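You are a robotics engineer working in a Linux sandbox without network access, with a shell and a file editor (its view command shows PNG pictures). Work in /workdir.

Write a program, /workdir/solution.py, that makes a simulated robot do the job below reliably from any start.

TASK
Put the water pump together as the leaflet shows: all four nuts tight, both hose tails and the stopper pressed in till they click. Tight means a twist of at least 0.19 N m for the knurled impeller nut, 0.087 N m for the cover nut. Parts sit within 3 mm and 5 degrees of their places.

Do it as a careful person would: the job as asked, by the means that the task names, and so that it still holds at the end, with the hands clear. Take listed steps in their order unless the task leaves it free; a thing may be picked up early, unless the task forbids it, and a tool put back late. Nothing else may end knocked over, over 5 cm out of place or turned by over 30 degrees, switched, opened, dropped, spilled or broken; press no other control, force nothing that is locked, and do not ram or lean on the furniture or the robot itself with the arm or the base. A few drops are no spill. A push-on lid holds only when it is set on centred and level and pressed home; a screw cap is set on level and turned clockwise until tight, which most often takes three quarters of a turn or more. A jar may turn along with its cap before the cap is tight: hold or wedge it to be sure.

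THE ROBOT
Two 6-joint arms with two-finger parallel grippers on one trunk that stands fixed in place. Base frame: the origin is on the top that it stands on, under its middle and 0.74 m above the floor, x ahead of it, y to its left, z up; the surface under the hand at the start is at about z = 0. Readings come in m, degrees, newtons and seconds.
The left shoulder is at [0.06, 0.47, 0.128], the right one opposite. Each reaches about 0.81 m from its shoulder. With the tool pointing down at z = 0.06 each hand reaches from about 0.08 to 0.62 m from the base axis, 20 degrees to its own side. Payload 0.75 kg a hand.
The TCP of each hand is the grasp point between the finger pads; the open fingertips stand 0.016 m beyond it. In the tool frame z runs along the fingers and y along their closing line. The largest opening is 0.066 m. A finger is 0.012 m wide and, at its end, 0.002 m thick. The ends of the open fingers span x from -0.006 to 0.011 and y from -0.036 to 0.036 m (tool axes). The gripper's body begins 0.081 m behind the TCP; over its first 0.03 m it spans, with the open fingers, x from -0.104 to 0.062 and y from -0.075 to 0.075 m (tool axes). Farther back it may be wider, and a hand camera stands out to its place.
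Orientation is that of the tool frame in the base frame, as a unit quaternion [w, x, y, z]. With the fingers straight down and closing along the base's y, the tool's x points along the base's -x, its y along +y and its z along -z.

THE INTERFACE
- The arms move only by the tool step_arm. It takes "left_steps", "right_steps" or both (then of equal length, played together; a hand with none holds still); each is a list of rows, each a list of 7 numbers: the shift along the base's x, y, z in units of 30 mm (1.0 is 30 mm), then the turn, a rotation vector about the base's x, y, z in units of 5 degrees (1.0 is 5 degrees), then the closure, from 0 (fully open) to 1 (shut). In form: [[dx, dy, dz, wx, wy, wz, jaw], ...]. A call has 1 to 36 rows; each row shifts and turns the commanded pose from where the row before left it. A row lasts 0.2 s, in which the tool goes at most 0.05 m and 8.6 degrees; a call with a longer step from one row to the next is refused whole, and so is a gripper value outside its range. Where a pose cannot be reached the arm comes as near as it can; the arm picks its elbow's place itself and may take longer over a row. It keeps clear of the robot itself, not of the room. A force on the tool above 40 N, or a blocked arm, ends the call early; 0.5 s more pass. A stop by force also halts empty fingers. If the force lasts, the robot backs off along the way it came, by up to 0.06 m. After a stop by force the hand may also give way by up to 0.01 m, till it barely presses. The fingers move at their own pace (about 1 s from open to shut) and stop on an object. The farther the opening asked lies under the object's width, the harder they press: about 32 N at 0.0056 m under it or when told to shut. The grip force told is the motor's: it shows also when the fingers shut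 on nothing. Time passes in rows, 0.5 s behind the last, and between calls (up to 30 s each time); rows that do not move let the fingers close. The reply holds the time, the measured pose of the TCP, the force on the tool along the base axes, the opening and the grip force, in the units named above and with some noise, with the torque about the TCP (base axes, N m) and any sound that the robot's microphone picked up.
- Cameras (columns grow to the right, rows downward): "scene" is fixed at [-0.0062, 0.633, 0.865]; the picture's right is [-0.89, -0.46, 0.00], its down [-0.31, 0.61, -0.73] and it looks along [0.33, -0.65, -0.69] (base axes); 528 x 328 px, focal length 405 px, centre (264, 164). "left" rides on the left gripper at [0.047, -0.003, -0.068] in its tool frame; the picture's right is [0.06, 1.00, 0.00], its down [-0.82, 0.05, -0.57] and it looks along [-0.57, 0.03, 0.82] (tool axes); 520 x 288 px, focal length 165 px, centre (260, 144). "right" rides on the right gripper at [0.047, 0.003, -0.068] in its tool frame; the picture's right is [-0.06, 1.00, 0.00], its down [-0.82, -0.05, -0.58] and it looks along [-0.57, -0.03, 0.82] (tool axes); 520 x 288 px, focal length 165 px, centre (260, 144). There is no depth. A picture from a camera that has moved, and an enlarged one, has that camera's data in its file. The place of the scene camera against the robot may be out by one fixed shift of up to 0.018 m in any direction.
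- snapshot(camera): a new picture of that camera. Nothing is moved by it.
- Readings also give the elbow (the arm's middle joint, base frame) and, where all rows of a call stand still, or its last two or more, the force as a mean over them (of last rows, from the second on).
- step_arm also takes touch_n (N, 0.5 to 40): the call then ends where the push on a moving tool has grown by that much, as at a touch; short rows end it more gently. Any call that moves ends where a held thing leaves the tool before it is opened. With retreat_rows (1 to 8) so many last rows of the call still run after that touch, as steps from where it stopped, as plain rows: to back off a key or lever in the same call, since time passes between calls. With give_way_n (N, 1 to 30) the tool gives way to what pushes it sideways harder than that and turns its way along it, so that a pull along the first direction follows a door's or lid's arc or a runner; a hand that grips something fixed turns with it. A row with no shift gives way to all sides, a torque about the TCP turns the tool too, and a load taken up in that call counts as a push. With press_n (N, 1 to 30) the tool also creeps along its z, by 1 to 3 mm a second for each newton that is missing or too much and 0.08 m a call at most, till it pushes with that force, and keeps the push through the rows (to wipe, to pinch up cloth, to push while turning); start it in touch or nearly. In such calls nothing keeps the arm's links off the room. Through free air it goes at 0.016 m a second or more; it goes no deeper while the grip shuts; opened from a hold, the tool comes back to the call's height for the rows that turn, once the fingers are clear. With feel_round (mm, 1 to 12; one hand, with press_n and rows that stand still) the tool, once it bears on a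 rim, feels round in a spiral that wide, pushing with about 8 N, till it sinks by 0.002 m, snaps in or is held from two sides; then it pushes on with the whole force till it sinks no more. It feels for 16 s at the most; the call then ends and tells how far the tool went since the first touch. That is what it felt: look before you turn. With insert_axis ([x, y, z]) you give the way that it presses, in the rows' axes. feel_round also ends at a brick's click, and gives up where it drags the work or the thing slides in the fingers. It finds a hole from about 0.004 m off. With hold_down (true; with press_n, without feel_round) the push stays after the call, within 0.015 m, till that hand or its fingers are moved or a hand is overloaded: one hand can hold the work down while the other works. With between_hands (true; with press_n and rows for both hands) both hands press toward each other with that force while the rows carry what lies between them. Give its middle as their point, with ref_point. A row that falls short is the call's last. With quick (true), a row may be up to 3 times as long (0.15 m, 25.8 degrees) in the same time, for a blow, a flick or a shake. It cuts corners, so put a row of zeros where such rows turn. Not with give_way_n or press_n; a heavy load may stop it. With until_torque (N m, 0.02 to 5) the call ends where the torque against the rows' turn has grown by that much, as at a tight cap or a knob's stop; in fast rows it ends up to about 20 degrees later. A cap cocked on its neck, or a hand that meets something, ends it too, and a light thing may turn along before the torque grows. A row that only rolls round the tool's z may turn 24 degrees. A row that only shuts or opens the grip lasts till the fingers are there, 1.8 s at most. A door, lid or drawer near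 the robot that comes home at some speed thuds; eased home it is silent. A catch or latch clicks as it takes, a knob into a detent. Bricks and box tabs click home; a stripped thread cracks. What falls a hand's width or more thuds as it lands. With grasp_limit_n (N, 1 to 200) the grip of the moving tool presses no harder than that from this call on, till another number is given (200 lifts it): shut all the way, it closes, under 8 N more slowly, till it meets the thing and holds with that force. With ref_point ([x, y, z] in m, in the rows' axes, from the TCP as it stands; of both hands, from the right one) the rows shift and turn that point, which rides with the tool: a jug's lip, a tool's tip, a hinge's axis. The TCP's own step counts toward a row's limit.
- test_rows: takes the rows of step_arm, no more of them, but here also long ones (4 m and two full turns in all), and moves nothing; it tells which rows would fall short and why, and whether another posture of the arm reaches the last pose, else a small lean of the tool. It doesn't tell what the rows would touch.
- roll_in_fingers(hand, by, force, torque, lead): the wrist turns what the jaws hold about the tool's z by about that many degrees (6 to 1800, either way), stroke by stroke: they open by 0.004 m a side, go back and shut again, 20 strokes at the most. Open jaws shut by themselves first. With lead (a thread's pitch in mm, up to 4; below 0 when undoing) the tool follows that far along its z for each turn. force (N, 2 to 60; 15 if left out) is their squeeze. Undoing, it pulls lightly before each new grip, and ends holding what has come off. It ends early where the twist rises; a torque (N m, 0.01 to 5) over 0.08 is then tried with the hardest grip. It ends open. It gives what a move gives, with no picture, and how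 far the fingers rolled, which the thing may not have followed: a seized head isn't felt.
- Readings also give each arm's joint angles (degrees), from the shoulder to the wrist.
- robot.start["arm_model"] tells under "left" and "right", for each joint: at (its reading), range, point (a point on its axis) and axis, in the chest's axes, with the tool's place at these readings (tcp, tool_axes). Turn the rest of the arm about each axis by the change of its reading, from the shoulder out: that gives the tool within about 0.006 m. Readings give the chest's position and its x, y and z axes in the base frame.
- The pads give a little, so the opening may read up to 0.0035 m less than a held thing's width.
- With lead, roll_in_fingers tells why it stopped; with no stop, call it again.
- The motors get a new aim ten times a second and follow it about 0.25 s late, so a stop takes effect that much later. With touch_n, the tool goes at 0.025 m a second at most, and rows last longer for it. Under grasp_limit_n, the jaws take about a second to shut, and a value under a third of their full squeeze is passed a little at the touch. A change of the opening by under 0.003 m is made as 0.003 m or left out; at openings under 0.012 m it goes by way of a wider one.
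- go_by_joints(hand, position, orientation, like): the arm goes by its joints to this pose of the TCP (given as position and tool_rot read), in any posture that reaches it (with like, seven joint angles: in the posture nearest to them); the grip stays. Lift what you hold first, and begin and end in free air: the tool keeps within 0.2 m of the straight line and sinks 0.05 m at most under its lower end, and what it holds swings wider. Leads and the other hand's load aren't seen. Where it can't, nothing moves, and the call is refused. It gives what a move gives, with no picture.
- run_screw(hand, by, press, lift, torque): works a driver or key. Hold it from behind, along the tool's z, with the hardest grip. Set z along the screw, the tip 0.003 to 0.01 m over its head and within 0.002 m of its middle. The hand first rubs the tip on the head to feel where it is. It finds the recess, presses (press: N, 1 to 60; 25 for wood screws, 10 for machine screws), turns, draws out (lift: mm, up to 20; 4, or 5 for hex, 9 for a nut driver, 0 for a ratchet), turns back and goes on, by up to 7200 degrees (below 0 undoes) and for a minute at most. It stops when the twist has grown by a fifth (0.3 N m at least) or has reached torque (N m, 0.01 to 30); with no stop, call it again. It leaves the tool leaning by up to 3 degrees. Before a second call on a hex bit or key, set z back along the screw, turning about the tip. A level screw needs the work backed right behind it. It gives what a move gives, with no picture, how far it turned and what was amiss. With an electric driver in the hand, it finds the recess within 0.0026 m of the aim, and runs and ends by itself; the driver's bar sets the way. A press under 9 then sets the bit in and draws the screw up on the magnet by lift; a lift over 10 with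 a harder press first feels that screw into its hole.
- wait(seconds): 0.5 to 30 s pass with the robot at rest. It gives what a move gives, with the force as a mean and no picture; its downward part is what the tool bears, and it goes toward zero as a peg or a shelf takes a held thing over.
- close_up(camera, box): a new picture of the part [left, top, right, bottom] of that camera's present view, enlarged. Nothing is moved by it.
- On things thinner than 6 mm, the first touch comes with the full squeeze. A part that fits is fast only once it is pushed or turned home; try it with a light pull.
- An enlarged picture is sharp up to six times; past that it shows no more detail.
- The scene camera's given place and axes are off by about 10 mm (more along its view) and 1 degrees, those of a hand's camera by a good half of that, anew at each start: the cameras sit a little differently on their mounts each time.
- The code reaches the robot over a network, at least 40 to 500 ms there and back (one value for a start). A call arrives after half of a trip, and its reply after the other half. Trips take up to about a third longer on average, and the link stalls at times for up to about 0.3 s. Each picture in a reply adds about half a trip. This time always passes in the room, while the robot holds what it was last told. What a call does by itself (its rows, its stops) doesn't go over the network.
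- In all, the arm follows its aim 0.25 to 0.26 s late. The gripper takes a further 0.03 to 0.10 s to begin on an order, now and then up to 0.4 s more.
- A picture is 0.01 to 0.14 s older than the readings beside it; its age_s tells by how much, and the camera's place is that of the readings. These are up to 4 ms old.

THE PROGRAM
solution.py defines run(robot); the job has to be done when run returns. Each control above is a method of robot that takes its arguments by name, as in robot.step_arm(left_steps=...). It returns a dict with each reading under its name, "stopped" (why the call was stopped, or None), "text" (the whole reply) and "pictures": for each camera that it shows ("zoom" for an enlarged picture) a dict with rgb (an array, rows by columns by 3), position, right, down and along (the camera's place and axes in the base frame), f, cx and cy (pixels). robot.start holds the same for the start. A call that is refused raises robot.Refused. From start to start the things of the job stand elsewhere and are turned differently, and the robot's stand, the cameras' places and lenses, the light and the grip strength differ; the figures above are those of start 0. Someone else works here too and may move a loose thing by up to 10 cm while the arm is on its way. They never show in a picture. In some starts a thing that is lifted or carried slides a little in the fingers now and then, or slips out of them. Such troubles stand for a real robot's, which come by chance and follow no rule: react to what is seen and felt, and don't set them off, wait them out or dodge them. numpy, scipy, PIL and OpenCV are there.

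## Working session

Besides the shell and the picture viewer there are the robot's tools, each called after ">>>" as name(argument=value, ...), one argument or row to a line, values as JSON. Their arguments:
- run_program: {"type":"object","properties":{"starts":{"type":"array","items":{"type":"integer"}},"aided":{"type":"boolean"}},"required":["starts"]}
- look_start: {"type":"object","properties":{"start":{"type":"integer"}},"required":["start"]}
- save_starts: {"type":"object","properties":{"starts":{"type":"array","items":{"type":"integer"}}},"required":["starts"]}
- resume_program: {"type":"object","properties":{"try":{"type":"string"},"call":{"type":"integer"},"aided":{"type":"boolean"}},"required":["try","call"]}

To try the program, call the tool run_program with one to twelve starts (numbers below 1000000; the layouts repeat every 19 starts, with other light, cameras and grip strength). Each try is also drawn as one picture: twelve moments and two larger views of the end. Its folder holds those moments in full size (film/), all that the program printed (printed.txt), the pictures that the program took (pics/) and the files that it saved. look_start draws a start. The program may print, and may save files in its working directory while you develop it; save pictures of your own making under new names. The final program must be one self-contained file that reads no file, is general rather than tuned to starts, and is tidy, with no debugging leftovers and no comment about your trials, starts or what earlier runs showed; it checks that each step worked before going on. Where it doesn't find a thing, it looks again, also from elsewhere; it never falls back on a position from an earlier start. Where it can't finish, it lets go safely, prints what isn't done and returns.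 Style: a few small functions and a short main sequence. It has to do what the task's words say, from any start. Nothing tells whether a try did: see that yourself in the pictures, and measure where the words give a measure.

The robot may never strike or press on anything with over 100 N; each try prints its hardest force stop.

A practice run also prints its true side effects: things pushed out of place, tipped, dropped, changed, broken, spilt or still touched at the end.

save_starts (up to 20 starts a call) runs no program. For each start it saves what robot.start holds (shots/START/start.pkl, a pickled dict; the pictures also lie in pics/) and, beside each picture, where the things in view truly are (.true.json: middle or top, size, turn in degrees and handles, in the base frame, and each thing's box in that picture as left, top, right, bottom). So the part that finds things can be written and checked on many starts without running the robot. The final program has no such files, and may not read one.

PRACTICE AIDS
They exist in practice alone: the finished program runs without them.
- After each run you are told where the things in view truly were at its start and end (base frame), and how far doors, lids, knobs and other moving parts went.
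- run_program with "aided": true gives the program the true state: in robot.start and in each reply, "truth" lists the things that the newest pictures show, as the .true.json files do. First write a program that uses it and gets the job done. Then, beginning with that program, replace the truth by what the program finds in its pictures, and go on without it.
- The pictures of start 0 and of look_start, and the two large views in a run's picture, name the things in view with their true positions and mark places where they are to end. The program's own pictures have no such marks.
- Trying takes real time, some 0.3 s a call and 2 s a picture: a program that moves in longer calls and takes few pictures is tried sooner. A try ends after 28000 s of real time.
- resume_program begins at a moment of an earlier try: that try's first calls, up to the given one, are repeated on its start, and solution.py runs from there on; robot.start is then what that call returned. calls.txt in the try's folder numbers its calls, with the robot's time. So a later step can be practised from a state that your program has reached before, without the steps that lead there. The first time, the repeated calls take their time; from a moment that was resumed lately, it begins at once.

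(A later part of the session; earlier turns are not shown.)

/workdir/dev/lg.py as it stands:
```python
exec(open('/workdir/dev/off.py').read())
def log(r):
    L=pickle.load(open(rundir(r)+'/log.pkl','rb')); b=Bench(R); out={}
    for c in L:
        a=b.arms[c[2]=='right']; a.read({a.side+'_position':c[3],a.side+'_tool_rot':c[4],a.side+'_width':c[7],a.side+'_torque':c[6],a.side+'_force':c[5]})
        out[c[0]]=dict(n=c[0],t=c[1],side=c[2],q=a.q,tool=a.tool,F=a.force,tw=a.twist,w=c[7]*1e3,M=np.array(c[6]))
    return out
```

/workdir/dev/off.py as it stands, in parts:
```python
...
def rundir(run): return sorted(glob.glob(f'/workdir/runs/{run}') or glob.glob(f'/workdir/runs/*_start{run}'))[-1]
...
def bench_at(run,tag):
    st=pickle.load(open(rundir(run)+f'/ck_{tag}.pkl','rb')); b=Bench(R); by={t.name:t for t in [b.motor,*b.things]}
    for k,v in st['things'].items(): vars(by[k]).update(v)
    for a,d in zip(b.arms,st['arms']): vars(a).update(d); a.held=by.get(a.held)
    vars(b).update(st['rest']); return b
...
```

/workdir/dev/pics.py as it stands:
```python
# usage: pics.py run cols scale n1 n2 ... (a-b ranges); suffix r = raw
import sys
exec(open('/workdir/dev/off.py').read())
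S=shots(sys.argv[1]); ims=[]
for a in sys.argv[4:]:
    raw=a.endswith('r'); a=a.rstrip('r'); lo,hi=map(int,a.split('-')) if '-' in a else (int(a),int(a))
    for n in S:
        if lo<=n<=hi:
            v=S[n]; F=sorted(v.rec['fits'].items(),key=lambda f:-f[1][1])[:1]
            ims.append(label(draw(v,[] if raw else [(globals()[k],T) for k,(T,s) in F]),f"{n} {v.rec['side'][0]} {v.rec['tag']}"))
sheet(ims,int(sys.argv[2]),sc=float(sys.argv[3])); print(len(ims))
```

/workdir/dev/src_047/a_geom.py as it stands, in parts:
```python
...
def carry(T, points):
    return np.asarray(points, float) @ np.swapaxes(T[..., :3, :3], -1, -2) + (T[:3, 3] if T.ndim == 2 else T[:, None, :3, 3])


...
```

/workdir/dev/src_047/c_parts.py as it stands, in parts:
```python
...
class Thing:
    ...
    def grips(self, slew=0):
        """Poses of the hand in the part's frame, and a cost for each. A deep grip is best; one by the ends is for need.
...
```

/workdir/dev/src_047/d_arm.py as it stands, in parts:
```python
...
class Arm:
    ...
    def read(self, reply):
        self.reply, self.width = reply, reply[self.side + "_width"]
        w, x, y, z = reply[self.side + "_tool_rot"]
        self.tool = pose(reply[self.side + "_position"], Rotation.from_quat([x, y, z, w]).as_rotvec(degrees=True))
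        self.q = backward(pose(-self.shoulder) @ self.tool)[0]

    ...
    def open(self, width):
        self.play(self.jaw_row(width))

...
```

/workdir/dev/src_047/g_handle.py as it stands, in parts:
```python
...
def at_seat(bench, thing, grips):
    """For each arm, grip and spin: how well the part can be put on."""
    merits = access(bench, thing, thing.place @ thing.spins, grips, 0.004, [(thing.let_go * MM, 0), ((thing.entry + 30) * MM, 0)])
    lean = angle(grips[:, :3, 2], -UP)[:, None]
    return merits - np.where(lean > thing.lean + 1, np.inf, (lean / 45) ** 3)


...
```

```bash
cd /workdir && cat > /tmp/t3.py <<'E'
exec(open('/workdir/dev/lg.py').read())
import sys,re,glob
def show(st,key,k=0,N=18,pos=False):
    L=log(st); T=open(rundir(st)+'/trace.txt').read().split('\n')
    i=[i for i,l in enumerate(T) if 'tighten' in l and key in l and '!!' not in l][k]
    a=int(T[i].split()[0]); b=next(int(x.split()[0]) for x in T[i+1:] if ' = ' in x or '!!' in x); q=-999
    print(st,key,end=': ')
    for n in range(a+1,min(b,a+N+1)):
        c=L[n]; print('|' if c['q'][5]<q else '',f"{c['w']:.1f}/{c['tw']*100:.0f}",end=''); q=c['q'][5]
        if pos: print('(%.0f)'%(norm((c['tool']-L[a-12]['tool'])[:2,3])*1e3),end='')
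    print()
show('90','cover nut 1'); show('95','cover nut 1'); show('95','cover nut 2',N=24);show('95','cover nut 3'); show('87','cover nut 2')
for s in ('86','90','91','94','96','95','89'):
    try: show(s,'impeller nut',N=12,pos=True)
    except Exception as e: print(s,e)
E
OMP_NUM_THREADS=1 python3 /tmp/t3.py
```

```text
90 cover nut 1:  9.3/7 9.3/5 9.3/9 9.3/6 9.6/9 9.6/10| 9.0/8 9.3/11 9.3/15 9.3/14 9.6/15 9.6/16| 9.9/14 9.9/19 10.1/18 10.4/20 10.7/21 10.7/12
95 cover nut 1:  9.7/-4 9.4/1 9.4/4 9.0/3 9.0/10 9.4/14| 9.7/3 9.4/4 9.4/6 9.0/9 9.4/12 9.4/14| 10.1/10 10.1/11 10.1/12 10.1/16 10.1/20 10.5/16
95 cover nut 2:  9.4/2 9.0/1 9.0/4 9.0/10 9.4/6 9.4/8| 9.4/1 9.0/3 9.0/4 9.0/6 9.4/8 9.4/9| 9.4/1 9.4/3 9.0/6 9.0/6 9.4/8 9.4/16| 9.7/11 9.7/13 9.7/16 10.1/18 10.1/22 10.1/22
95 cover nut 3:  10.1/17 10.1/15 10.1/24 10.5/16 10.5/14 10.5/5| 9.4/19 9.4/24 9.4/24 10.1/28| 9.7/3 9.4/2 9.4/29
87 cover nut 2:  10.2/-6 9.5/-2 9.3/11 9.7/20 10.0/21 10.3/23| 10.3/-9 9.5/-6 9.3/13 9.6/18 10.0/17 10.3/13| 10.3/-2 9.6/-14 9.2/13 9.6/13 10.0/19 10.3/12
86 impeller nut:  24.8/24(1) 23.9/-6(0) 23.2/12(0) 23.3/43(0)| 24.8/25(1) 24.2/12(1) 23.2/11(1) 23.2/46(1)| 24.8/19(1) 24.2/11(1) 23.2/6(0) 23.2/50(0)
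90 impeller nut:  24.6/33(1) 24.9/19(0) 24.4/9(0) 23.2/6(0) 23.2/42(0) 23.5/52(0)| 24.1/54(1) 23.8/50(1)
91 impeller nut:  24.8/19(2) 23.6/3(1) 22.9/24(2) 23.2/41(2) 23.6/30(3) 20.5/3(6) 19.5/24(7) 18.3/57(7)| 24.5/-4(2) 23.2/9(3) 22.9/21(3) 23.2/36(3)
94 impeller nut:  24.1/12(2) 22.9/14(1) 23.3/50(1)| 24.4/13(2) 23.3/-3(2) 23.3/48(1)| 24.4/11(2) 23.3/-6(1) 22.9/50(1)
96 impeller nut:  23.4/52(0)| 23.4/50(0)| 23.1/46(0)
95 impeller nut:  24.2/12(1) 23.0/18(1) 23.0/52(1)| 24.6/15(1) 23.4/6(1) 23.0/54(1)| 24.6/15(1) 23.4/4(1) 23.0/45(1)
89 impeller nut:  23.8/-1(0) 23.0/19(0) 23.2/41(0) 23.7/44(1)| 24.6/15(0) 23.6/2(1) 23.0/26(1) 23.6/52(1)| 24.7/19(1) 24.0/3(1) 23.0/18(1) 23.5/53(1)
```

```bash
cd /workdir && dev/ov 047 | cut -c1-200; W=200 dev/tr 91 400 489 "sight|touch_down"
```

```text
start84 
     calibrate right camera does not find motor 68 
     calibrate ValueError(attempt to get argmin of an empty sequence 102,135 
start86  67/126 [cal] 142/281 [0] 67/138 [1] 119/248 [2] 41/79 [3] 121/394 [4] 69/130 [5] 67/131 [6] 206/727 [7] 161/649 [8] 142/545 [9] 85/146 [10] 147/263 [11] 48/88 [12]
     travel dropped 223,291,574,640 x6
     locate impeller nut is not where it should be 441 
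     check_hold cover nut 1 is not in fingers 754 
     locate black hose tail is not where it should be 1292 
start87  61/110 [cal] 142/280 [0] 359/972 [4] 37/68 [5] 45/87 [6] 304/774 [7] 127/440 [8] 165/525 [9] 70/137 [10] 48/84 [11] 50/80 [12]
     play right hand lost its hold or fell short 217 
     arrive left hand does not get to its place 246 
     locate ceramic ring is not where it should be 295,332,367,402 x7
     check_hold ceramic ring is not in fingers 552 
start88  65/123 [cal] 134/240 [0] 254/698 [1] 58/101 [2] 404/557 [4] 166/825 [5]
     travel dropped 213,526,1094 
     see_on_seat ceramic ring is not on pump 224,229,233,238 
     inspect ceramic ring is not on pump 238 
     locate ceramic ring is not where it should be 269,306,346 
     see_on_seat impeller is not on pump 537,540,545,550 
     inspect impeller is not on pump 550 
     play right hand lost its hold or fell short 915 
     check_hold gasket is not in fingers 1070 
     play HeldUp(right arm was held up 1225,1342 
     secure cover does not go home 1247,1363,1468 
start89  68/135 [cal] 131/261 [0] 44/104 [1] 72/164 [2] 57/101 [3] 102/375 [4] 32/73 [5]
     travel dropped 330 
     play HeldUp(left arm was held up 555,557,560,561 x6
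     travel HeldUp(left arm was held up 555,557,560,561 x5
     travel GiveUp(HeldUp(left arm was held up 563 
start90  61/117 [cal] 152/271 [0] 32/71 [1] 58/126 [2] 161/238 [3] 87/338 [4] 153/277 [5] 120/259 [6] 131/489 [7] 107/494 [8] 137/645 [9] 53/115 [10] 62/131 [11] 67/144 [12]
     arrive left hand does not get to its place 319,360,385,414 
     play left hand lost its hold or fell short 335,430 
     travel dropped 456,566,718 
     play HeldUp(left arm was held up 597,634 
     locate black hose tail is not where it should be 1257 
start91  67/122 [cal] 127/274 [0] 39/81 [1] 70/135 [2] 37/77 [3] 149/457 [4] 33/68 [5] 38/85 [6] 120/428 [7] 147/571 [8] 161/594 [9] 61/131 [10] 77/180 [11] 76/167 [12]
     turn fingers have slipped off impeller nut 440 
start92  62/105 [cal] 136/229 [0] 156/503 [1] 416/867 [4] 30/42 [5] 78/286 [6] 404/914 [7] 416/990 [8] 406/876 [9] 74/109 [10] 115/185 [11] 106/163 [12]
     travel dropped 213,369,790,816 x7
     locate ceramic ring is not where it should be 270 
     fetch cover nut 1 does not come to lie well 982,1095,1207 
     play HeldUp(left arm was held up 1280 
     fetch cover nut 2 does not come to lie well 1389,1504,1618 
     fetch cover nut 3 does not come to lie well 1801,1913,2024 
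     locate black hose tail is not where it should be 2232 
start93  62/123 [cal] 142/312 [0] 36/76 [1] 61/113 [2] 31/58 [3] 312/696 [4] 28/57 [5] 38/90 [6] 231/736 [7] 116/547 [8] 181/711 [9] 54/109 [10] 52/126 [11] 81/197 [12]
     turn fingers have slipped off impeller nut 418,465,510,533 x6
     play left hand lost its hold or fell short 440,486,584,609 
     play right hand lost its hold or fell short 829,862 
     turn fingers have slipped off cover nut 1 900 
start94  64/134 [cal] 135/297 [0] 32/73 [1] 72/157 [2] 39/86 [3] 141/609 [4] 38/81 [5] 66/137 [6] 155/609 [7] 146/685 [8] 194/751 [9] 49/93 [10] 58/149 [11] 98/193 [12]
     play right hand lost its hold or fell short 534 
     travel dropped 908,1203,1304 
     see_on_seat cover nut 3 is not on pump 919,924,928,932 
     inspect cover nut 3 is not on pump 932 
     see_on_seat strainer is not on pump 1314,1317,1323,1326 
     inspect strainer is not on pump 1326 
start95  66/128 [cal] 180/345 [0] 55/107 [1] 62/116 [2] 63/112 [3] 92/341 [4] 103/305 [5] 44/99 [6] 148/537 [7] 238/801 [8] 131/530 [9] 73/147 [10] 211/240 [11]
     locate ceramic ring is not where it should be 254 
     travel dropped 377,827 
     check_hold cover nut 2 is not in fingers 847,870 
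     play right hand lost its hold or fell short 1260,1306,1322,1343 x9
     arrive right hand does not get to its place 1289 
start96  72/117 [cal] 170/342 [0] 39/76 [1] 56/95 [2] 38/68 [3] 85/312 [4] 29/56 [5] 64/136 [6] 143/509 [7] 195/754 [8] 191/726 [9] 68/118 [10] 48/103 [11] 60/127 [12]
     locate cover nut 3 is not where it should be 897 
     play HeldUp(right arm was held up 925 
 425 tighten r impeller nut 64
 440 !! turn Failed('the fingers have slipped off the impeller nut')
 440 come_clear l
 442 come_clear r
 446 secure impeller nut
 446 inspect impeller nut
 450 see_on_seat r impeller nut 0.72 [-0.9 0.4 1.1 -0.3 -0.3] true[4 0 -2] tilt 0/0
 450 screw impeller nut
 450 stroke_plan impeller nut right lean 0 stroke 64
 454 arrive r [-0.4 -0.3 2.6] x1
 455 see_on_seat r impeller nut 0.74 [-0.6 0.6 1 0 -0.5] true[3 0 -2] tilt 0/0
 459 arrive r [-0.6 0.1 0.8] x3
 464 tighten r impeller nut 64
 483 = True 26 10 6 40 47 23 11 3 29 42 19 10 28 26 16 -13 33 50 0
 484 = True z 249 222 193 193 192 192 192 193 194 194 194
 484 inspect impeller nut
 489 see_on_seat r impeller nut 0.80 [-1.1 0.4 0.4 0 -0.4] true[4 -1 -1] tilt 0/0
 489 CK 4 t 1027.9 real 1146
 489 #### gasket
 489 plan gasket 0 left lean 15/15 tip [-40.8 23 -0.7] open 34
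 489 pick gasket
```

```bash
cd /workdir && W=170 dev/tr 92 780 930 "arrive|touch_down|release|shut"; grep -n "get_bearings" -A0 runs/047_start92/trace.txt; grep "= motor" runs/047_start92/trace.txt | cut -c1-300
```

```text
 787 sight l gasket 24 0.92 [-0.3 0.7 -0.3 0.1 0] true[1 -2 0] tilt 0/0
 787 put_on l gasket
 787 line_up l gasket
 790 DROP gasket [286.6 75.7 191.3]
 790 !! travel Failed('dropped')
 790 come_clear l
 794 come_clear r
 796 secure gasket
 796 inspect gasket
 799 sight l motor 24 0.46 [0 0 -0.1 0.1 -0.1] 
 800 see_on_seat l gasket 0.90 [-2.7 1.1 29.7 -0.1 0.3] true[2 -1 1] tilt 0/0
 800 CK 5 t 1708.8 real 1746
 800 #### cover
 800 plan cover 0 right lean 18/15 tip [-1 0 53.6] open 74 RELAY [133.5 53.2 0]
 800 pick cover
 805 sight r cover 24 0.87 [-0.1 -0.6 -0.3 0 -0.2] true[-1 0 0] tilt 11/11
 807 sight r cover 24 0.87 [-0.1 0.1 0 0 0] true[-1 0 0] tilt 11/11
 813 sight r cover 24 0.85 [-0.1 0.1 -0.1 0 0.3] true[-1 0 0] tilt 11/11
 813 set_down r
 816 DROP cover [143 51.2 92.4]
 816 !! travel Failed('dropped')
 816 come_clear l
 818 come_clear r
 822 sweep [144 50.7 72.3]
 825 examine [133.8 54] 8876 3 0
 828 recognise cover [130.7 61.9] 9074 3 0.76 [133.7 49.5 35.1] true[1 0 -1] tilt 0/0
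 828 examine [256.4 153] 126 2 0
 832 recognise shaft seal [257.5 163.7] 567 2 0.73 [257.8 163.5 18.8] true[1 0 0] tilt 0/0
 832 recognise impeller nut [257.5 163.7] 567 2 0.54 [258.3 162.5 17.1] true[212 -96 1] tilt 0/5
 832 plan cover 0.333 left lean 15/15 tip [1 0 53.6] open 74
 832 pick cover
 836 sight l cover 24 0.78 [0.1 0.2 0.2 0 -0.1] true[1 -1 -1] tilt 0/0
 838 sight l cover 24 0.77 [0.1 -0.2 -0.1 0 0] true[1 -1 -1] tilt 0/0
 843 sight l cover 24 0.76 [-0.3 0.3 -0.1 0 0] true[1 0 -1] tilt 1/0
 843 put_on l cover
 843 line_up l cover
 846 sight l motor 24 0.85 [-0.6 0.2 0 0 0] 
 849 sight l cover 24 0.76 [0 -0.1 -0.1 0 0.1] true[0 -1 0] tilt 1/1
 869 sight l cover 24 0.78 [-0.1 0.1 0.1 0 0] true[1 -1 0] tilt 2/1
 869 probe l cover [0 0 0] True [0.8 -1.2 -4 1.3 0.2] F[-6.1 9.7 -3.3]
 873 secure cover
 873 inspect cover
 877 sight r motor 24 0.68 [-0.1 -0.1 0.3 -0.1 -0.1] 
 878 see_on_seat r cover 0.80 [0.1 0.4 -0.1 -0.1 0.2] true[2 -1 0] tilt 0/0
 878 CK 6 t 1871.4 real 2032
 878 #### cover nut 1
 878 plan cover nut 1 0 left lean 0/0 tip [2 0 11] open 24 RELAY [388.1 434 5.1]
 878 pick cover nut 1
 883 sight l cover nut 1 24 0.77 [0.1 0.4 -0.3 -0.2 0.1] true[2 -1 1] tilt 90/90
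 885 sight l cover nut 1 24 0.75 [0 0 0.2 0 -0.1] true[2 -1 1] tilt 90/89
 889 sight l cover nut 1 24 0.81 [0.4 -0.3 -0.1 -0.1 0.6] true[2 -2 1] tilt 90/90
 889 set_down l
 899 plan cover nut 1 0 left lean 1/0 tip [-2 0 11] open 24 RELAY [264.4 222.8 17.1]
 899 pick cover nut 1
 903 sight l cover nut 1 24 0.78 [-1.3 -0.5 -0.1 0.1 -1.4] true[2 -1 1] tilt 90/90
 905 sight l cover nut 1 24 0.77 [0.2 0.1 0.4 0.6 -0.1] true[2 -1 1] tilt 90/89
 910 sight l cover nut 1 24 0.83 [-0.4 0.1 0.1 0.7 0] true[2 -1 1] tilt 90/90
 910 set_down l
 919 plan cover nut 1 0 left lean 1/0 tip [-2 0 11] open 24 RELAY [321 233.4 17.1]
 919 pick cover nut 1
 923 sight l cover nut 1 24 0.79 [0.7 0 -0.7 -0.6 -0.8] true[1 -2 2] tilt 90/90
 925 sight l cover nut 1 24 0.75 [0 0 0.2 -0.9 -0.2] true[1 -2 1] tilt 90/90
1:   0 get_bearings 0
  62 = motor [328.7  50.9 137. ] yaw -0.0 leaflet [219.7 133.2  12. ] 0.238 trims [ 1.  -0.2  0.5 -3.  -0.1  1.4  0.4  0.   0.1  0.2  0.8  0.2  3.3  1.8] [-0.5 -0.1 -0.5  2.9 -0.2  1.3 -0.1 -0.2 -0.3  0.7 -2.7 -0.2 -3.3 -1.1]
```

```bash
cd /workdir && cat > /tmp/t4.py <<'E'
exec(open('/workdir/dev/off.py').read())
b=bench_at('92','6'); th=b.things[6]
print([(t.name,t.mounted,None if t.T is None else np.round(t.middle*1e3)) for t in b.things])
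g,c=th.grips(); s=at_seat(b,th,g); print(s.max((1,2)))
b.things[4].T=b.things[4].place
s=at_seat(b,th,g); print(s.max((1,2)))
E
OMP_NUM_THREADS=1 python3 /tmp/t4.py; W=150 dev/tr 92 360 520 "arrive|touch_down|release|shut|sight"
```

```text
[('ceramic ring', True, array([329.,  50., 141.])), ('shaft seal', False, array([330.,  57., 145.])), ('impeller', False, array([261., 406.,  16.])), ('impeller nut', False, array([468.,  68.,  20.])), ('gasket', True, array([326.,  52., 168.])), ('cover', True, array([328.,  51., 174.])), ('cover nut 1', False, array([235., 188.,  16.])), ('cover nut 2', False, array([ 319., -235.,   16.])), ('cover nut 3', False, array([465.,  -3.,  17.])), ('stopper', False, array([443., -69.,  20.])), ('black hose tail', False, array([430., 149.,  25.])), ('orange hose tail', False, array([ 453., -115.,   27.])), ('strainer', False, array([329., 433.,  13.]))]
[-inf -inf]
[-3.04 -6.43]
 366 put_on l shaft seal
 366 line_up l shaft seal
 369 TEXT heard: thud 
 369 DROP shaft seal [313.3 53.4 258.3]
 369 !! travel Failed('dropped')
 369 come_clear l
 373 come_clear r
 375 seek_on_pump shaft seal 0
 378 recognise shaft seal [328.4 53.8] 633 2 0.55 [327.8 53.2 156.4] true[-69 110 -137] tilt 0/9
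 378 plan shaft seal 0.333 left lean 25/15 tip [1 0 3.1] open 36
 378 pick shaft seal
 391 put_on l shaft seal
 391 line_up l shaft seal
 405 probe l shaft seal [-0.1 0.1 0] False [0.5 -1.4 1 0.2 0] F[-4.8 5.6 9.5]
 414 probe l shaft seal [-0.2 0.4 0] False [-0.1 0.1 0.9 0.3 0.1] F[-3.4 5.4 7.3]
 430 probe l shaft seal [0.2 -0.2 0] False [0.6 -1.4 1.1 0.4 0.2] F[-2.5 2.4 6.7]
 441 probe l shaft seal [-0.6 0.6 0] False [-0.2 -0.6 1.1 0.4 0.2] F[-4.4 7.9 7]
 452 probe l shaft seal [0.4 0 0] False [0.9 0 0.9 0.5 0.1] F[-2.4 3 6.3]
 453 line_up l shaft seal
 472 probe l shaft seal [-0.3 0.1 0] False [0.6 -0.7 1 0.7 0.4] F[-3.4 5.9 8]
 489 probe l shaft seal [-1.2 0.3 0] False [0.2 -0.6 1 0.5 0.2] F[-3.7 6.8 5.4]
 506 probe l shaft seal [1 0.6 0] False [1.7 -0.3 0.9 0.4 0.1] F[-4.6 6.6 7.9]
```

```bash
cd /workdir && W=150 dev/tr 92 375 396 "touch_down|release"; python3 dev/pics.py 92 3 0.7 378-396
```

```text
 375 seek_on_pump shaft seal 0
 378 recognise shaft seal [328.4 53.8] 633 2 0.55 [327.8 53.2 156.4] true[-69 110 -137] tilt 0/9
 378 plan shaft seal 0.333 left lean 25/15 tip [1 0 3.1] open 36
 378 pick shaft seal
 382 sight l shaft seal 24 0.31 [1.4 6.2 2 2.5 -0.9] true[-70 104 -139] tilt 0/7
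 383 sight l shaft seal 72 0.43 [0.6 3.4 -8.9 0.6 1.6] true[-70 106 -128] tilt 0/9
 384 arrive l [1 -1.7 3.6] x1
 385 sight l shaft seal 24 0.31 [0.2 0.6 -1.7 0.8 -0.4] true[-70 106 -127] tilt 0/8
 386 sight l shaft seal 72 0.58 [0.7 2.3 -2.7 8.6 -2.4] true[-70 105 -126] tilt 0/0
 387 arrive l [-0.6 0 -0.2] x1
 388 shut l 200 26.6
 390 sight l shaft seal 24 0.39 [0.6 -0.6 -1.3 0.8 0.5] true[-71 106 -160] tilt 0/0
 391 sight l shaft seal 72 0.45 [0.6 -0.9 -1.5 0.3 0.4] true[-71 106 -159] tilt 0/0
 391 put_on l shaft seal
 391 line_up l shaft seal
 394 sight l shaft seal 24 0.39 [0 0 0.1 0.1 -0.1] true[-69 111 -187] tilt 0/0
 395 sight l shaft seal 72 0.46 [0.1 -0.1 0 -0.2 -0.2] true[-69 111 -187] tilt 0/0
 396 sight l motor 24 0.92 [0.1 0.4 -0.1 0 0.1] 
10
```

View /tmp/v.png

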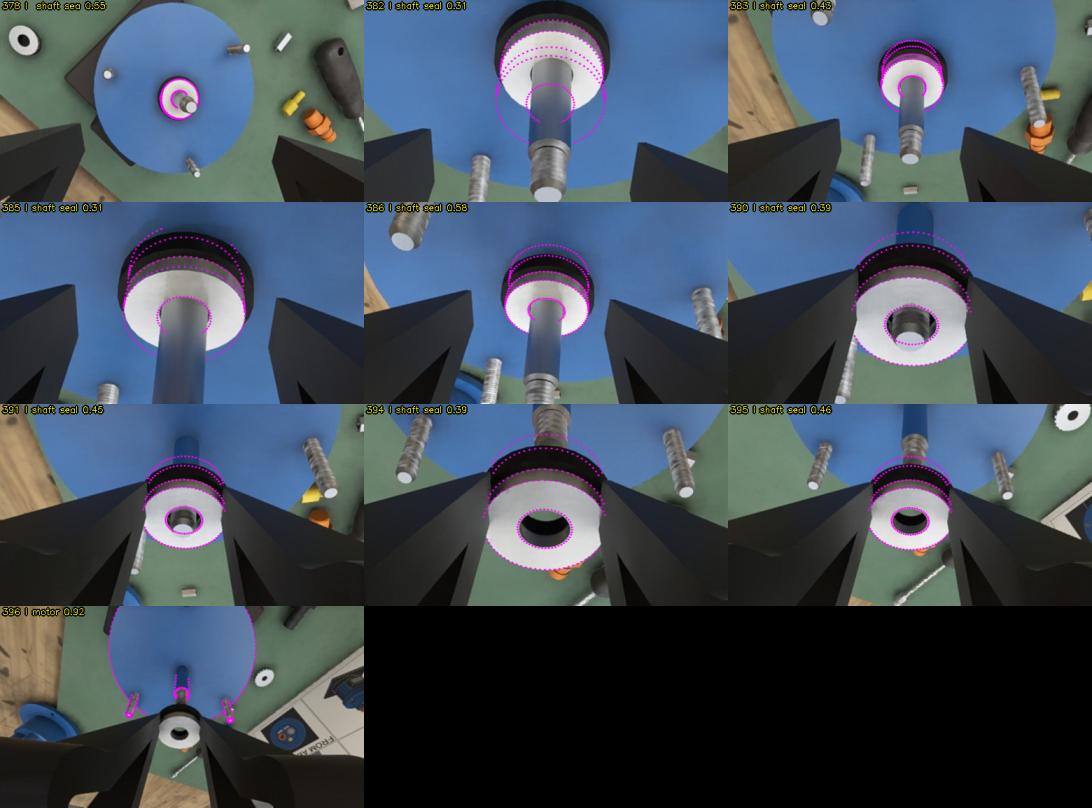

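```bash
cd /workdir && grep -h "STOP" runs/04[4-7]_*/trace.txt | sed -E 's/^ *[0-9]+ +//' | cut -c1-90 | sed -E 's/[0-9.]+/N/g' | sort | uniq -c | sort -rn; grep -l "thud" runs/04[4-6]_*/trace.txt; W=150 dev/tr 87 205 222 "touch_down|release";  W=150 dev/tr 94 525 545 "touch_down|release"
```

```text
     18 STOP step_arm stopped in row N (left hand): the force on the tool passed its limit at N N
      8 STOP step_arm stopped in row N (right hand): the held thing left the tool; the commanded p
      5 STOP step_arm stopped in row N (right hand): the force on the tool passed its limit at N 
      4 STOP step_arm stopped in row N (left hand): the held thing left the tool; the commanded po
      4 STOP step_arm stopped in row N (left hand): the held thing left the tool; the commanded p
      4 STOP step_arm stopped in row N (left hand): the arm was blocked; the commanded pose is now
      1 STOP step_arm stopped in row N (right hand): the held thing left the tool; the commanded 
      1 STOP step_arm stopped in row N (right hand): the force on the tool passed its limit at N
      1 STOP step_arm stopped in row N (left hand): the force on the tool passed its limit at N 
      1 STOP step_arm stopped in row N (left hand): the arm was blocked; the commanded pose is no
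runs/044_start39/trace.txt
runs/046_start70/trace.txt
 208 sight r ceramic ring 24 0.86 [1 0.3 0 -0.4 0] true[-1 -7 -1] tilt 0/0
 209 arrive r [1.9 0.8 1.4] x1
 210 sight r ceramic ring 24 0.81 [-0.2 0.1 0 0 0.1] true[-1 -7 -1] tilt 0/0
 213 arrive r [0 0.5 -0.1] x3
 214 shut r 200 26.6
 216 sight r ceramic ring 24 0.71 [0 -0.4 0.2 -0.4 -0.2] true[-1 -7 0] tilt 0/0
 216 put_on r ceramic ring
 216 line_up r ceramic ring
 217 STOP step_arm stopped in row 15 (right hand): the held thing left the tool; the commanded pose is now the measured one
 217 TEXT heard: thud 
 217 !! play Failed('the right hand lost its hold or fell short')
 217 come_clear l
 219 come_clear r
 527 sight r cover 24 0.88 [0.2 -0.5 -0.5 0.1 -0.1] true[-7 1 -1] tilt 0/0
 528 arrive r [0.4 0.1 0.3] x1
 529 sight r cover 24 0.85 [-0.1 0 0 0.1 0] true[-6 1 -1] tilt 0/0
 530 arrive r [0.4 0.5 0.2] x1
 531 shut r 200 61.8
 533 sight r cover 24 0.86 [0.1 -0.4 0.4 -0.1 -0.1] true[-6 1 0] tilt 1/0
 533 put_on r cover
 533 line_up r cover
 534 STOP step_arm stopped in row 9 (right hand): the held thing left the tool; the commanded pose is now the measured one
 534 !! play Failed('the right hand lost its hold or fell short')
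 534 come_clear l
 536 come_clear r
 540 sweep [334.1 -199.4 154.4]
 544 examine [344.6 -222.7] 10229 3 0
```

```bash
cd /workdir && W=150 dev/tr 88 524 580 "touch_down|release|sight|arrive"; python3 dev/pics.py 88 3 0.7 537-562
```

```text
 526 DROP impeller [284.2 -48.8 206.4]
 526 !! travel Failed('dropped')
 526 come_clear l
 530 come_clear r
 532 secure impeller
 532 inspect impeller
 537 !! see_on_seat Failed('the impeller is not on the pump')
 540 !! see_on_seat Failed('the impeller is not on the pump')
 545 !! see_on_seat Failed('the impeller is not on the pump')
 550 !! see_on_seat Failed('the impeller is not on the pump')
 550 !! inspect Failed('the impeller is not on the pump')
 550 come_clear l
 552 come_clear r
 554 seek_on_pump impeller 0
 556 recognise impeller [256.7 -21.4] 2453 5 0.34 [260.3 -26.7 154.7] true[-7 4 2] tilt 137/166
 556 sweep [281.6 -44.7 212]
10
```

View /tmp/v.png

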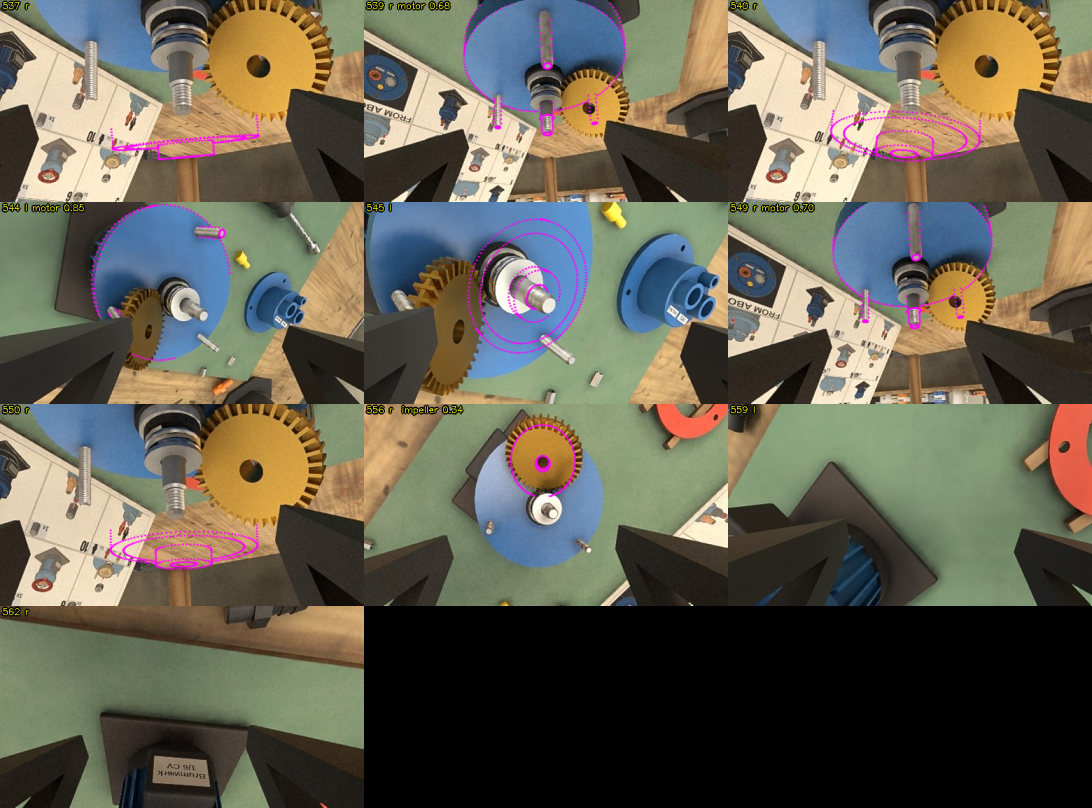

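```bash
cd /workdir && grep "CK [67] " runs/047_start87/trace.txt; W=140 dev/tr 87 644 880 "touch_down|release|arrive" | cut -c1-125| head -60; W=150 dev/tr 96 885 935 "touch_down|release"
```

```text
 644 CK 6 t 1531.5 real 1517
 948 CK 7 t 2207.6 real 2291
 644 see_on_seat l cover 0.82 [-0.9 -1.3 0.7 -0.2 0] true[3 -6 0] tilt 0/0
 644 CK 6 t 1531.5 real 1517
 644 #### cover nut 1
 644 plan cover nut 1 0 right lean 45/45 tip [0 0 13] open 26 slew RELAY [297.4 -133.3 12]
 644 pick cover nut 1
 650 sight r cover nut 1 24 0.74 [1.3 0 -0.2 0.3 -0.7] true[-4 -2 1] tilt 90/90
 652 sight r cover nut 1 24 0.74 [-0.2 0 0.4 -0.1 -0.3] true[-4 -2 1] tilt 90/90
 655 shut r 200 9.2
 657 sight r cover nut 1 24 0.89 [0.8 2 0.4 -25.3 -15.7] true[-3 -2 1] tilt 90/89
 657 set_down r
 667 plan cover nut 1 0 right lean 30/30 tip [-2 0 7.5] open 24
 667 pick cover nut 1
 671 sight r cover nut 1 24 0.59 [0 -0.1 -0.7 5 3] true[-1 -6 0] tilt 180/5
 673 sight r cover nut 1 24 0.67 [-0.6 0.9 -0.1 5.4 -0.2] true[-1 -6 1] tilt 180/8
 675 shut r 200 9.2
 677 sight r cover nut 1 24 0.77 [-1.1 -0.2 0.5 4.9 -1.7] true[-1 -7 0] tilt 178/10
 677 put_on r cover nut 1
 677 line_up r cover nut 1
 680 sight r cover nut 1 24 0.78 [0 -0.1 0.1 -0.1 0.1] true[4 -7 1] tilt 169/0
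 681 sight r cover 24 0.78 [-0.2 -0.2 0.4 -0.1 0.2] true[3 -6 0] tilt 0/0
 682 sight r motor 16 0.36 [0 -0.5 0 0 0] 
 690 probe r cover nut 1 [0 0 0] False [1.1 0.7 -0.2 -0.3 0.7] F[10.3 9 15.6]
 701 probe r cover nut 1 [0.1 0 0] False [0.7 1.2 -0.3 -0.1 0.7] F[8.5 7.8 15.3]
 714 probe r cover nut 1 [0.3 0.1 0] False [-0.2 0.2 -0.3 -0.4 0.4] F[-3.3 -5 5.2]
 723 probe r cover nut 1 [0.1 0.2 0] False [-0.4 0.5 0.7 -0.1 0.3] F[1.4 2.3 7.5]
 734 probe r cover nut 1 [-0.4 0 0] False [-0.6 0.6 0.6 -0.4 0.5] F[2.2 2.5 8.5]
 735 line_up r cover nut 1
 738 sight r cover nut 1 24 0.74 [-0.3 0 -0.9 0.1 0.6] true[4 -7 1] tilt 170/1
 739 sight r cover 24 0.78 [-0.1 0 -0.1 0 0.1] true[3 -6 0] tilt 0/0
 740 sight r motor 16 0.39 [-0.1 -0.5 0 0 0] 
 748 probe r cover nut 1 [0.3 -0.3 0] False [0.4 0.5 0.1 -0.2 0] F[0.1 0.9 8.7]
 756 probe r cover nut 1 [0.1 0.1 0] False [1.5 0.9 -0.1 -0.1 0.2] F[5.1 4.8 10.3]
 767 probe r cover nut 1 [-0.7 0.2 0] False [-0.5 1.2 -0.2 0 0.6] F[1.6 2.3 6.6]
 774 probe r cover nut 1 [0.2 0.7 0] False [0 2.8 0 -0.1 0.4] F[2.6 3.5 9.5]
 782 probe r cover nut 1 [-0.4 1 0] False [-0.5 2.1 -0.2 -0.1 0.5] F[1.4 0.5 8.5]
 783 line_up r cover nut 1
 787 sight r cover nut 1 24 0.77 [0 0 0 0.1 0.1] true[4 -7 2] tilt 170/0
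 788 sight r cover 24 0.78 [0 0 0.2 0 0] true[3 -6 -1] tilt 0/0
 789 sight r motor 16 0.45 [-0.2 -0.1 0 0 0] 
 806 probe r cover nut 1 [0.3 -0.4 0] False [0.3 0.1 -0.3 -0.2 0.5] F[1.2 0.9 9.2]
 818 probe r cover nut 1 [-0.1 1 0] False [-0.7 0.9 -0.5 -0.2 0.3] F[0.1 0.5 7.4]
 829 probe r cover nut 1 [-1 -0.3 0] False [-1.8 0.4 1.7 0 0.3] F[3.7 3.9 9.9]
 842 probe r cover nut 1 [-0.5 1.2 0] False [-0.5 1.6 1.7 0.2 0.3] F[-1.8 -3.6 6.3]
 859 probe r cover nut 1 [0 0.1 0] False [0.5 0.8 2 0.1 0.6] F[1.7 1.1 8.8]
 860 line_up r cover nut 1
 863 sight r cover nut 1 24 0.75 [0.7 -0.6 -1.8 -0.2 -0.2] true[4 -7 1] tilt 170/0
 864 sight r cover 24 0.79 [0.1 0 -0.2 0 0] true[3 -6 0] tilt 0/0
 865 sight r motor 16 0.37 [-0.1 -0.4 0 0 0] 
 873 sight r cover nut 1 24 0.72 [0 0 -0.3 0.5 0.2] true[4 -7 1] tilt 170/0
 873 probe r cover nut 1 [-1.2 0.3 0] True [-1.9 1.1 -5.6 -0.6 0.4] F[-4.3 -2.8 -0.2]
 878 secure cover nut 1
 878 inspect cover nut 1
 885 = True 17 17 5 6 -13 15 20 7 6 2 3 16 18 13 7 3 -4 16 19 8 12 0 0 8 20 14 0 9 5 5 15 11 16 2 1 11 20 9 10 6 -2 13 20 9 11 -4 2 9 19 12 7 0 -8 2 2
 886 = True z 226 213 179 180 180 181 180 180 180 180 180 180 180 180 180 180 179 180 179 179 179 180 180 179 179 179 179 179 179 179 179 179 179 179 
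 886 inspect cover nut 2
 889 sight l cover 24 0.76 [0.8 -0.5 -0.2 0.1 -0.1] true[0 1 0] tilt 0/0
 890 sight l motor 16 0.79 [0 0 0 0 -0] 
 891 see_on_seat l cover nut 2 0.83 [0.1 -0.5 -0.1 -0.3 -0.1] true[-1 1 1] tilt 0/0
 891 CK 8 t 1829.5 real 2465
 891 #### cover nut 3
 891 plan cover nut 3 0 right lean 44/45 tip [0 0 11] open 24
 891 pick cover nut 3
 896 sight r cover nut 3 24 0.05 [-3.9 -1.8 0.2 -8.3 27.3] true[60 23 1] tilt 90/89
 897 sight r cover nut 3 72 0.32 [-19.3 6.3 -1.9 -3.8 26.9] true[73 15 3] tilt 90/89
 897 !! locate Failed('the cover nut 3 is not where it should be')
 897 come_clear l
 899 come_clear r
 901 sweep [209.8 -265.5 15.6]
 904 examine [264.2 -242.9] 159 2 0
 906 recognise cover nut 3 [263 -242.9] 172 2 0.77 [264.7 -242.1 15.2] true[1 -2 2] tilt 90/95
 906 plan cover nut 3 0.333 right lean 40/45 tip [1.4 0 9.6] open 24
 906 pick cover nut 3
 910 sight r cover nut 3 24 0.69 [-0.8 -1.8 0.9 -4.6 -1.7] true[2 0 2] tilt 90/89
 911 arrive r [0.5 0.4 0.4] x1
 912 sight r cover nut 3 24 0.74 [-0.2 -0.1 0.1 -0.7 0.2] true[2 0 2] tilt 90/90
 925 STOP step_arm stopped in row 11 (right hand): the force on the tool passed its limit at 40 N (the readings are from after the stop); the commande
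 925 !! play HeldUp('the right arm was held up')
 925 come_clear l
 927 come_clear r
 931 sweep [264.1 -243.8 15.3]
 935 examine [264.5 -243.7] 143 2 0
```

```bash
cd /workdir && python3 dev/pics.py 87 3 0.7 671-682 && cp /tmp/v.png /tmp/v1.png && python3 dev/pics.py 96 3 0.7 906-912 && python3 -c "
import cv2,numpy as np
a=cv2.imread('/tmp/v1.png');b=cv2.imread('/tmp/v.png');cv2.imwrite('/tmp/v.png',np.vstack([a,b]))"; cat > /tmp/t5.py <<'E'
exec(open('/workdir/dev/lg.py').read())
import sys
L=log(sys.argv[1])
for n in range(int(sys.argv[2]),int(sys.argv[3])+1):
    if n in L: c=L[n]; print(n,c['side'][0],np.round(carry(c['tool'],[.0025,0,.016])*1e3,1),np.round(c['q']).astype(int),np.round(c['F']).astype(int),'%.1f'%c['w'])
E
python3 /tmp/t5.py 96 911 926
```

```text
6
3
911 r [ 250.8 -228.5   21.1] [ 70  35  97 -27  83 -28] [ 0 -2  0] 23.1
913 r [ 255.1 -238.7    9.1] [ 69  35  99 -28  80 -27] [0 2 7] 23.7
914 r [ 256.4 -239.5    9.3] [ 69  35  99 -28  80 -26] [-1  6 10] 23.7
915 r [ 256.5 -241.1    9.4] [ 69  35 100 -29  80 -26] [-3  7 11] 23.7
916 r [ 255.8 -240.4    9.4] [ 69  35 100 -28  80 -26] [-3  7 13] 23.7
917 r [ 256.5 -240.     9.4] [ 69  35 100 -29  79 -26] [-4  7 14] 23.7
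918 r [ 256.3 -240.3    9.3] [ 69  35  99 -28  80 -26] [-3 10 16] 24.0
919 r [ 256.4 -239.6    9.3] [ 69  35 100 -29  80 -26] [-5  7 15] 23.4
920 r [ 257.  -239.6    9.3] [ 69  35 100 -29  79 -26] [-4  6 17] 23.7
921 r [ 256.5 -239.5    9.3] [ 69  35 100 -28  79 -26] [-6  8 20] 23.7
922 r [ 256.6 -239.6    9.2] [ 69  35  99 -28  79 -26] [-5  8 20] 23.7
923 r [ 256.6 -239.6    9.2] [ 69  35 100 -29  79 -26] [-6  8 22] 23.7
924 r [ 257.4 -239.3    9.3] [ 69  35  99 -29  79 -26] [-5 12 22] 23.7
925 r [ 256.8 -239.5    9.5] [ 69  35 100 -29  80 -26] [-1  0  4] 23.4
926 l [275.3 515.6 307.7] [ 12 -22  92   0  95   0] [1 0 1] 65.7
```

View /tmp/v.png

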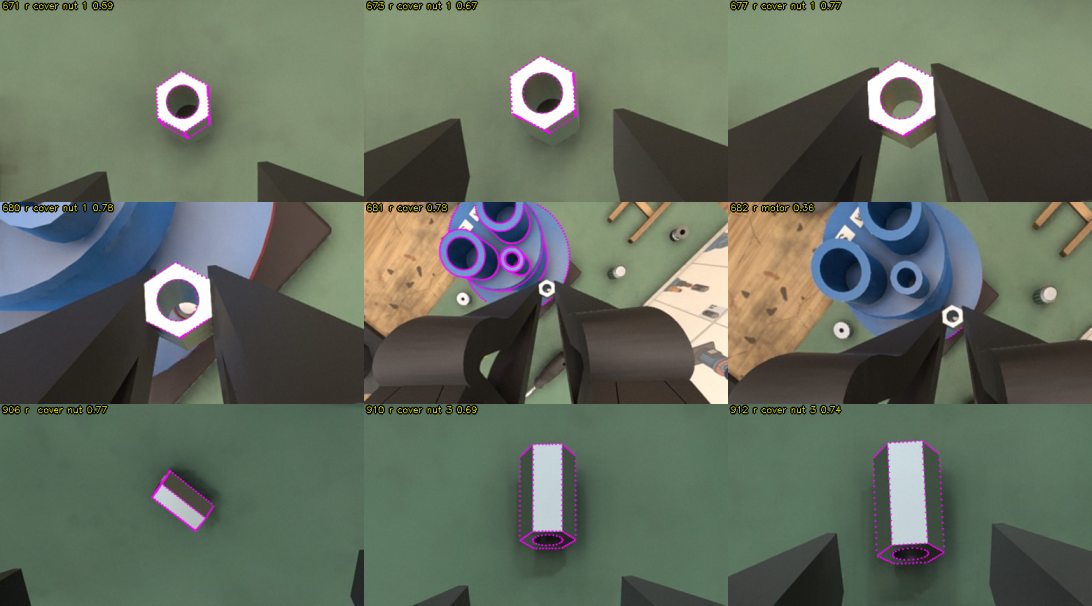

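```bash
cd /workdir && grep "CK [457] \|CK 10" runs/047_start95/trace.txt; W=130 dev/tr 95 518 621 "touch_down|release|arrive"; W=130 dev/tr 95 827 890 "touch_down|release|come_clear"
```

```text
 518 CK 4 t 1170.9 real 1149
 621 CK 5 t 1402.5 real 1454
 813 CK 7 t 1887.7 real 2090
1255 CK 10 t 3057.1 real 3568
 518 see_on_seat r impeller nut 0.73 [-0.7 -0.9 1.1 0.3 0.1] true[3 -2 -1] tilt 0/0
 518 CK 4 t 1170.9 real 1149
 518 #### gasket
 518 plan gasket 0 right lean 31/30 tip [-40.5 23.4 1.2] open 34
 518 pick gasket
 522 sight r gasket 24 0.98 [-4.2 1.5 -2.8 -0.4 0.7] true[5 -3 1] tilt 0/0
 524 sight r gasket 24 0.97 [0 0 0.2 0 0] true[5 -3 1] tilt 0/0
 529 shut r 15 19.5
 531 sight r gasket 24 0.72 [-8.6 -0.7 -0.3 0.1 0.4] true[5 -4 1] tilt 0/0
 531 put_on r gasket
 531 line_up r gasket
 534 sight r gasket 24 0.76 [-0.1 -0.1 0 0 -0.3] true[2 -2 1] tilt 0/0
 535 sight r motor 24 0.98 [0.1 -0.2 0 0 0] 
 549 probe r gasket [0 -0.1 0] False [-0.2 -0.5 -1.7 -1 0.1] F[-6.6 -7.4 8.5]
 562 probe r gasket [0.1 -0.1 0] False [1.1 0.1 -1.4 -0.9 0.2] F[-7.5 -10.6 6]
 576 probe r gasket [-0.1 0.3 0] False [0.2 0.4 -1.7 -1 0.2] F[-7.9 -8.5 6.9]
 588 probe r gasket [-0.3 -0.4 0] False [0.6 0.9 -1.8 -0.9 0.1] F[-6.1 -7.3 7.8]
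 596 probe r gasket [0.1 -0.1 0] False [0.4 0.3 -1.3 -0.7 0.3] F[-5.8 -7.4 6.9]
 597 line_up r gasket
 601 sight r gasket 24 0.93 [0.3 0 3.2 3.6 1.7] true[2 -3 0] tilt 4/3
 602 sight r motor 24 0.97 [-0.1 0.1 0 0 0] 
 614 sight r gasket 24 0.94 [0.2 0 -0.1 0 0.7] true[2 -3 0] tilt 1/1
 614 probe r gasket [0.3 -0.4 0] True [1.3 0 -5.1 -1.2 1.1] F[-2.9 -2.4 1.9]
 617 secure gasket
 617 inspect gasket
 620 sight r motor 24 0.67 [0.3 0.1 0.3 -0.1 0.1] 
 621 see_on_seat r gasket 0.93 [0.2 -0.9 -0.1 0.1 0.1] true[1 -3 1] tilt 0/0
 621 CK 5 t 1402.5 real 1454
 621 #### cover
 621 plan cover 0 right lean 0/0 tip [0 0 53.5] open 74
 621 pick cover
 827 TEXT heard: thud, thud 
 827 DROP cover nut 2 [317.7 -128.5 351.8]
 827 !! travel Failed('dropped')
 833 seek_on_pump cover nut 2 0
 836 recognise cover nut 2 [304.5 -122.2] 305 2 0.39 [311.5 -136.3 200.3] true[68 -13 -43] tilt 180/2
 836 recognise cover nut 2 [301.1 -199.6] 290 2 0.30 [301.7 -197.5 178.2] true[78 48 -21] tilt 180/9
 836 recognise cover nut 2 [303.8 -152] 247 2 0.50 [312.1 -160.1 198.4] true[68 11 -41] tilt 180/83
 836 recognise cover nut 2 [380.3 -143.6] 120 2 0.39 [377.1 -146.3 157.8] true[3 -3 -1] tilt 180/0
 836 plan cover nut 2 0.333 right lean 20/0 tip [0 -1.5 9.2] open 30 RELAY [214.1 4.9 17.1]
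 836 pick cover nut 2
 840 sight r cover nut 2 24 0.56 [-0.6 -0.1 -1.3 0.3 -30.7] true[68 11 -40] tilt 180/96
 841 arrive r [-0.2 -0.1 1.6] x1
 842 sight r cover nut 2 24 0.54 [-0.2 0.4 -1.8 -0.5 -32.6] true[69 11 -39] tilt 180/94
 845 arrive r [0.2 -0.5 -0.3] x3
 846 shut r 200 0.0
 847 !! check_hold Failed('the cover nut 2 is not in the fingers')
 853 seek_on_pump cover nut 2 0
 856 recognise cover nut 2 [304.4 -122.2] 309 2 0.38 [311.5 -134.3 200.2] true[69 -15 -43] tilt 180/9
 856 recognise cover nut 2 [301.2 -200.1] 298 2 0.33 [307.5 -196.3 199.5] true[73 47 -42] tilt 180/11
 856 recognise cover nut 2 [303.6 -151.9] 249 2 0.50 [308.3 -160 198.4] true[72 11 -41] tilt 180/78
 856 plan cover nut 2 0.667 right lean 14/0 tip [0 -3 9.2] open 30 RELAY [545.2 -455.3 17.1]
 856 pick cover nut 2
 860 sight r cover nut 2 24 0.46 [1.2 0.6 0.3 -3.4 42.2] true[72 10 -42] tilt 180/79
 861 arrive r [0.7 0.1 2.1] x1
 862 sight r cover nut 2 24 0.51 [-0.7 5.3 0.5 -6 40.3] true[72 5 -42] tilt 180/80
 868 arrive r [-0.4 -0.1 -0.9] x6
 869 shut r 200 0.0
 870 !! check_hold Failed('the cover nut 2 is not in the fingers')
 876 seek_on_pump cover nut 2 0
 880 recognise cover nut 2 [323.3 -129.9] 240 2 0.42 [306.5 -135.3 198.2] true[73 -14 -41] tilt 180/88
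 880 recognise cover nut 2 [324.2 -160.7] 229 2 0.43 [307.5 -157.9 197.7] true[73 9 -41] tilt 180/90
 880 sweep [307.9 -153.8 239]
```

```bash
cd /workdir && W=130 dev/tr 90 566 680 "touch_down|release|come_clear"; python3 /tmp/t5.py 90 588 597;  python3 /tmp/t5.py 90 630 634
```

```text
 566 DROP gasket [291.6 101 208.8]
 566 !! travel Failed('dropped')
 572 seek_on_pump gasket 0
 575 sweep [337.6 106.4 217.5]
 577 examine [418.4 195.1] 858 2 0
 579 recognise black hose tail [420.1 190.3] 712 2 0.62 [417.7 191.4 26.3] true[-7 0 -1] tilt 90/89
 581 examine [373.4 160.9] 2882 4 0
 585 recognise gasket [385.7 168.3] 4706 4 0.78 [407.3 166.7 14.7] true[-7 -1 -1] tilt 180/0
 585 plan gasket 0.333 left lean 0/0 tip [-45.2 -12.1 1.2] open 34
 585 pick gasket
 589 sight l gasket 24 0.88 [0.8 -0.6 0.7 0.2 -0.2] true[-8 0 -1] tilt 180/0
 595 arrive l [-1.9 1.1 -4.3] x6
 596 sight l gasket 24 0.90 [0 0.2 -0.3 0 0.1] true[-7 0 -1] tilt 180/0
 597 STOP step_arm stopped in row 5 (left hand): the force on the tool passed its limit at 46 N (the readings are from after the s
 597 !! play HeldUp('the left arm was held up')
 602 sweep [408 166.3 15.1]
 606 examine [417.3 187.7] 493 2 0
 608 recognise black hose tail [425.7 181.7] 353 2 0.55 [420 180.7 26.7] true[-7 0 -1] tilt 90/89
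 620 examine [401.8 137.2] 3485 4 0
 626 recognise gasket [419.8 180] 5454 4 0.91 [407.6 166 15.7] true[-7 0 -2] tilt 180/0
 626 plan gasket 0.667 left lean 0/0 tip [-45.2 -12.1 1.2] open 34
 626 pick gasket
 630 sight l gasket 24 0.98 [0.4 0.2 -0.6 -0.1 0] true[-7 0 -1] tilt 180/0
 631 arrive l [-0.8 -2.3 -1] x1
 632 sight l gasket 24 0.98 [-0.1 0 -0.1 0 0] true[-7 0 -1] tilt 180/0
 634 STOP step_arm stopped in row 10 (left hand): the force on the tool passed its limit at 43 N (the readings are from after the 
 634 !! play HeldUp('the left arm was held up')
 639 sweep [407.9 166.2 14.9]
 643 examine [398.7 71.4] 2465 2 0
 647 examine [342.3 143.7] 1924 2 0
 653 examine [279.3 146.1] 1885 2 0
 657 examine [403.6 151.8] 4658 4 0
 663 recognise gasket [414 183.6] 4984 4 0.80 [407.4 166.1 15.4] true[-6 0 -1] tilt 180/0
 663 plan gasket 1 left lean 0/0 tip [-45.2 -12.1 1.2] open 34
 663 pick gasket
 667 sight l gasket 24 0.98 [0.6 0.3 0 0 -0.1] true[-7 0 -1] tilt 180/0
 668 arrive l [0.1 -0.9 1.5] x1
 669 sight l gasket 24 0.97 [0.1 -0.3 -0.4 0 0.1] true[-7 0 -1] tilt 180/0
588 l [418.7 213.3  55.7] [-36  34  78   0  70 -10] [-9  6 -2] 34.5
590 l [421.1 213.   38.4] [-36  35  79   0  66 -11] [ 2 -2  6] 34.2
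591 l [420.2 213.9  38.2] [-36  35  80   0  66 -11] [-2  2 10] 34.2
592 l [419.  214.3  37.9] [-36  35  80   0  66 -10] [-1  1 16] 34.2
593 l [421.5 215.5  37.7] [-35  35  80   1  65 -11] [-5  6 14] 33.9
594 l [420.5 212.8  37. ] [-36  35  80   0  65 -11] [ 3  1 17] 34.2
595 l [421.1 212.7  36.8] [-36  35  80   0  65 -11] [ 1  2 18] 34.2
597 l [422.3 210.5  36.9] [-36  35  81   0  64 -10] [ 2 -1  5] 34.2
631 l [420.  216.2  33.3] [-36  36  80   1  66 -11] [-3  4  1] 33.9
633 l [427.  214.8  28.1] [-35  36  80   1  63 -10] [ 4  1 16] 33.9
634 l [423.9 215.1  27.2] [-35  35  82   0  62 -10] [ 4 -2  5] 34.2
```

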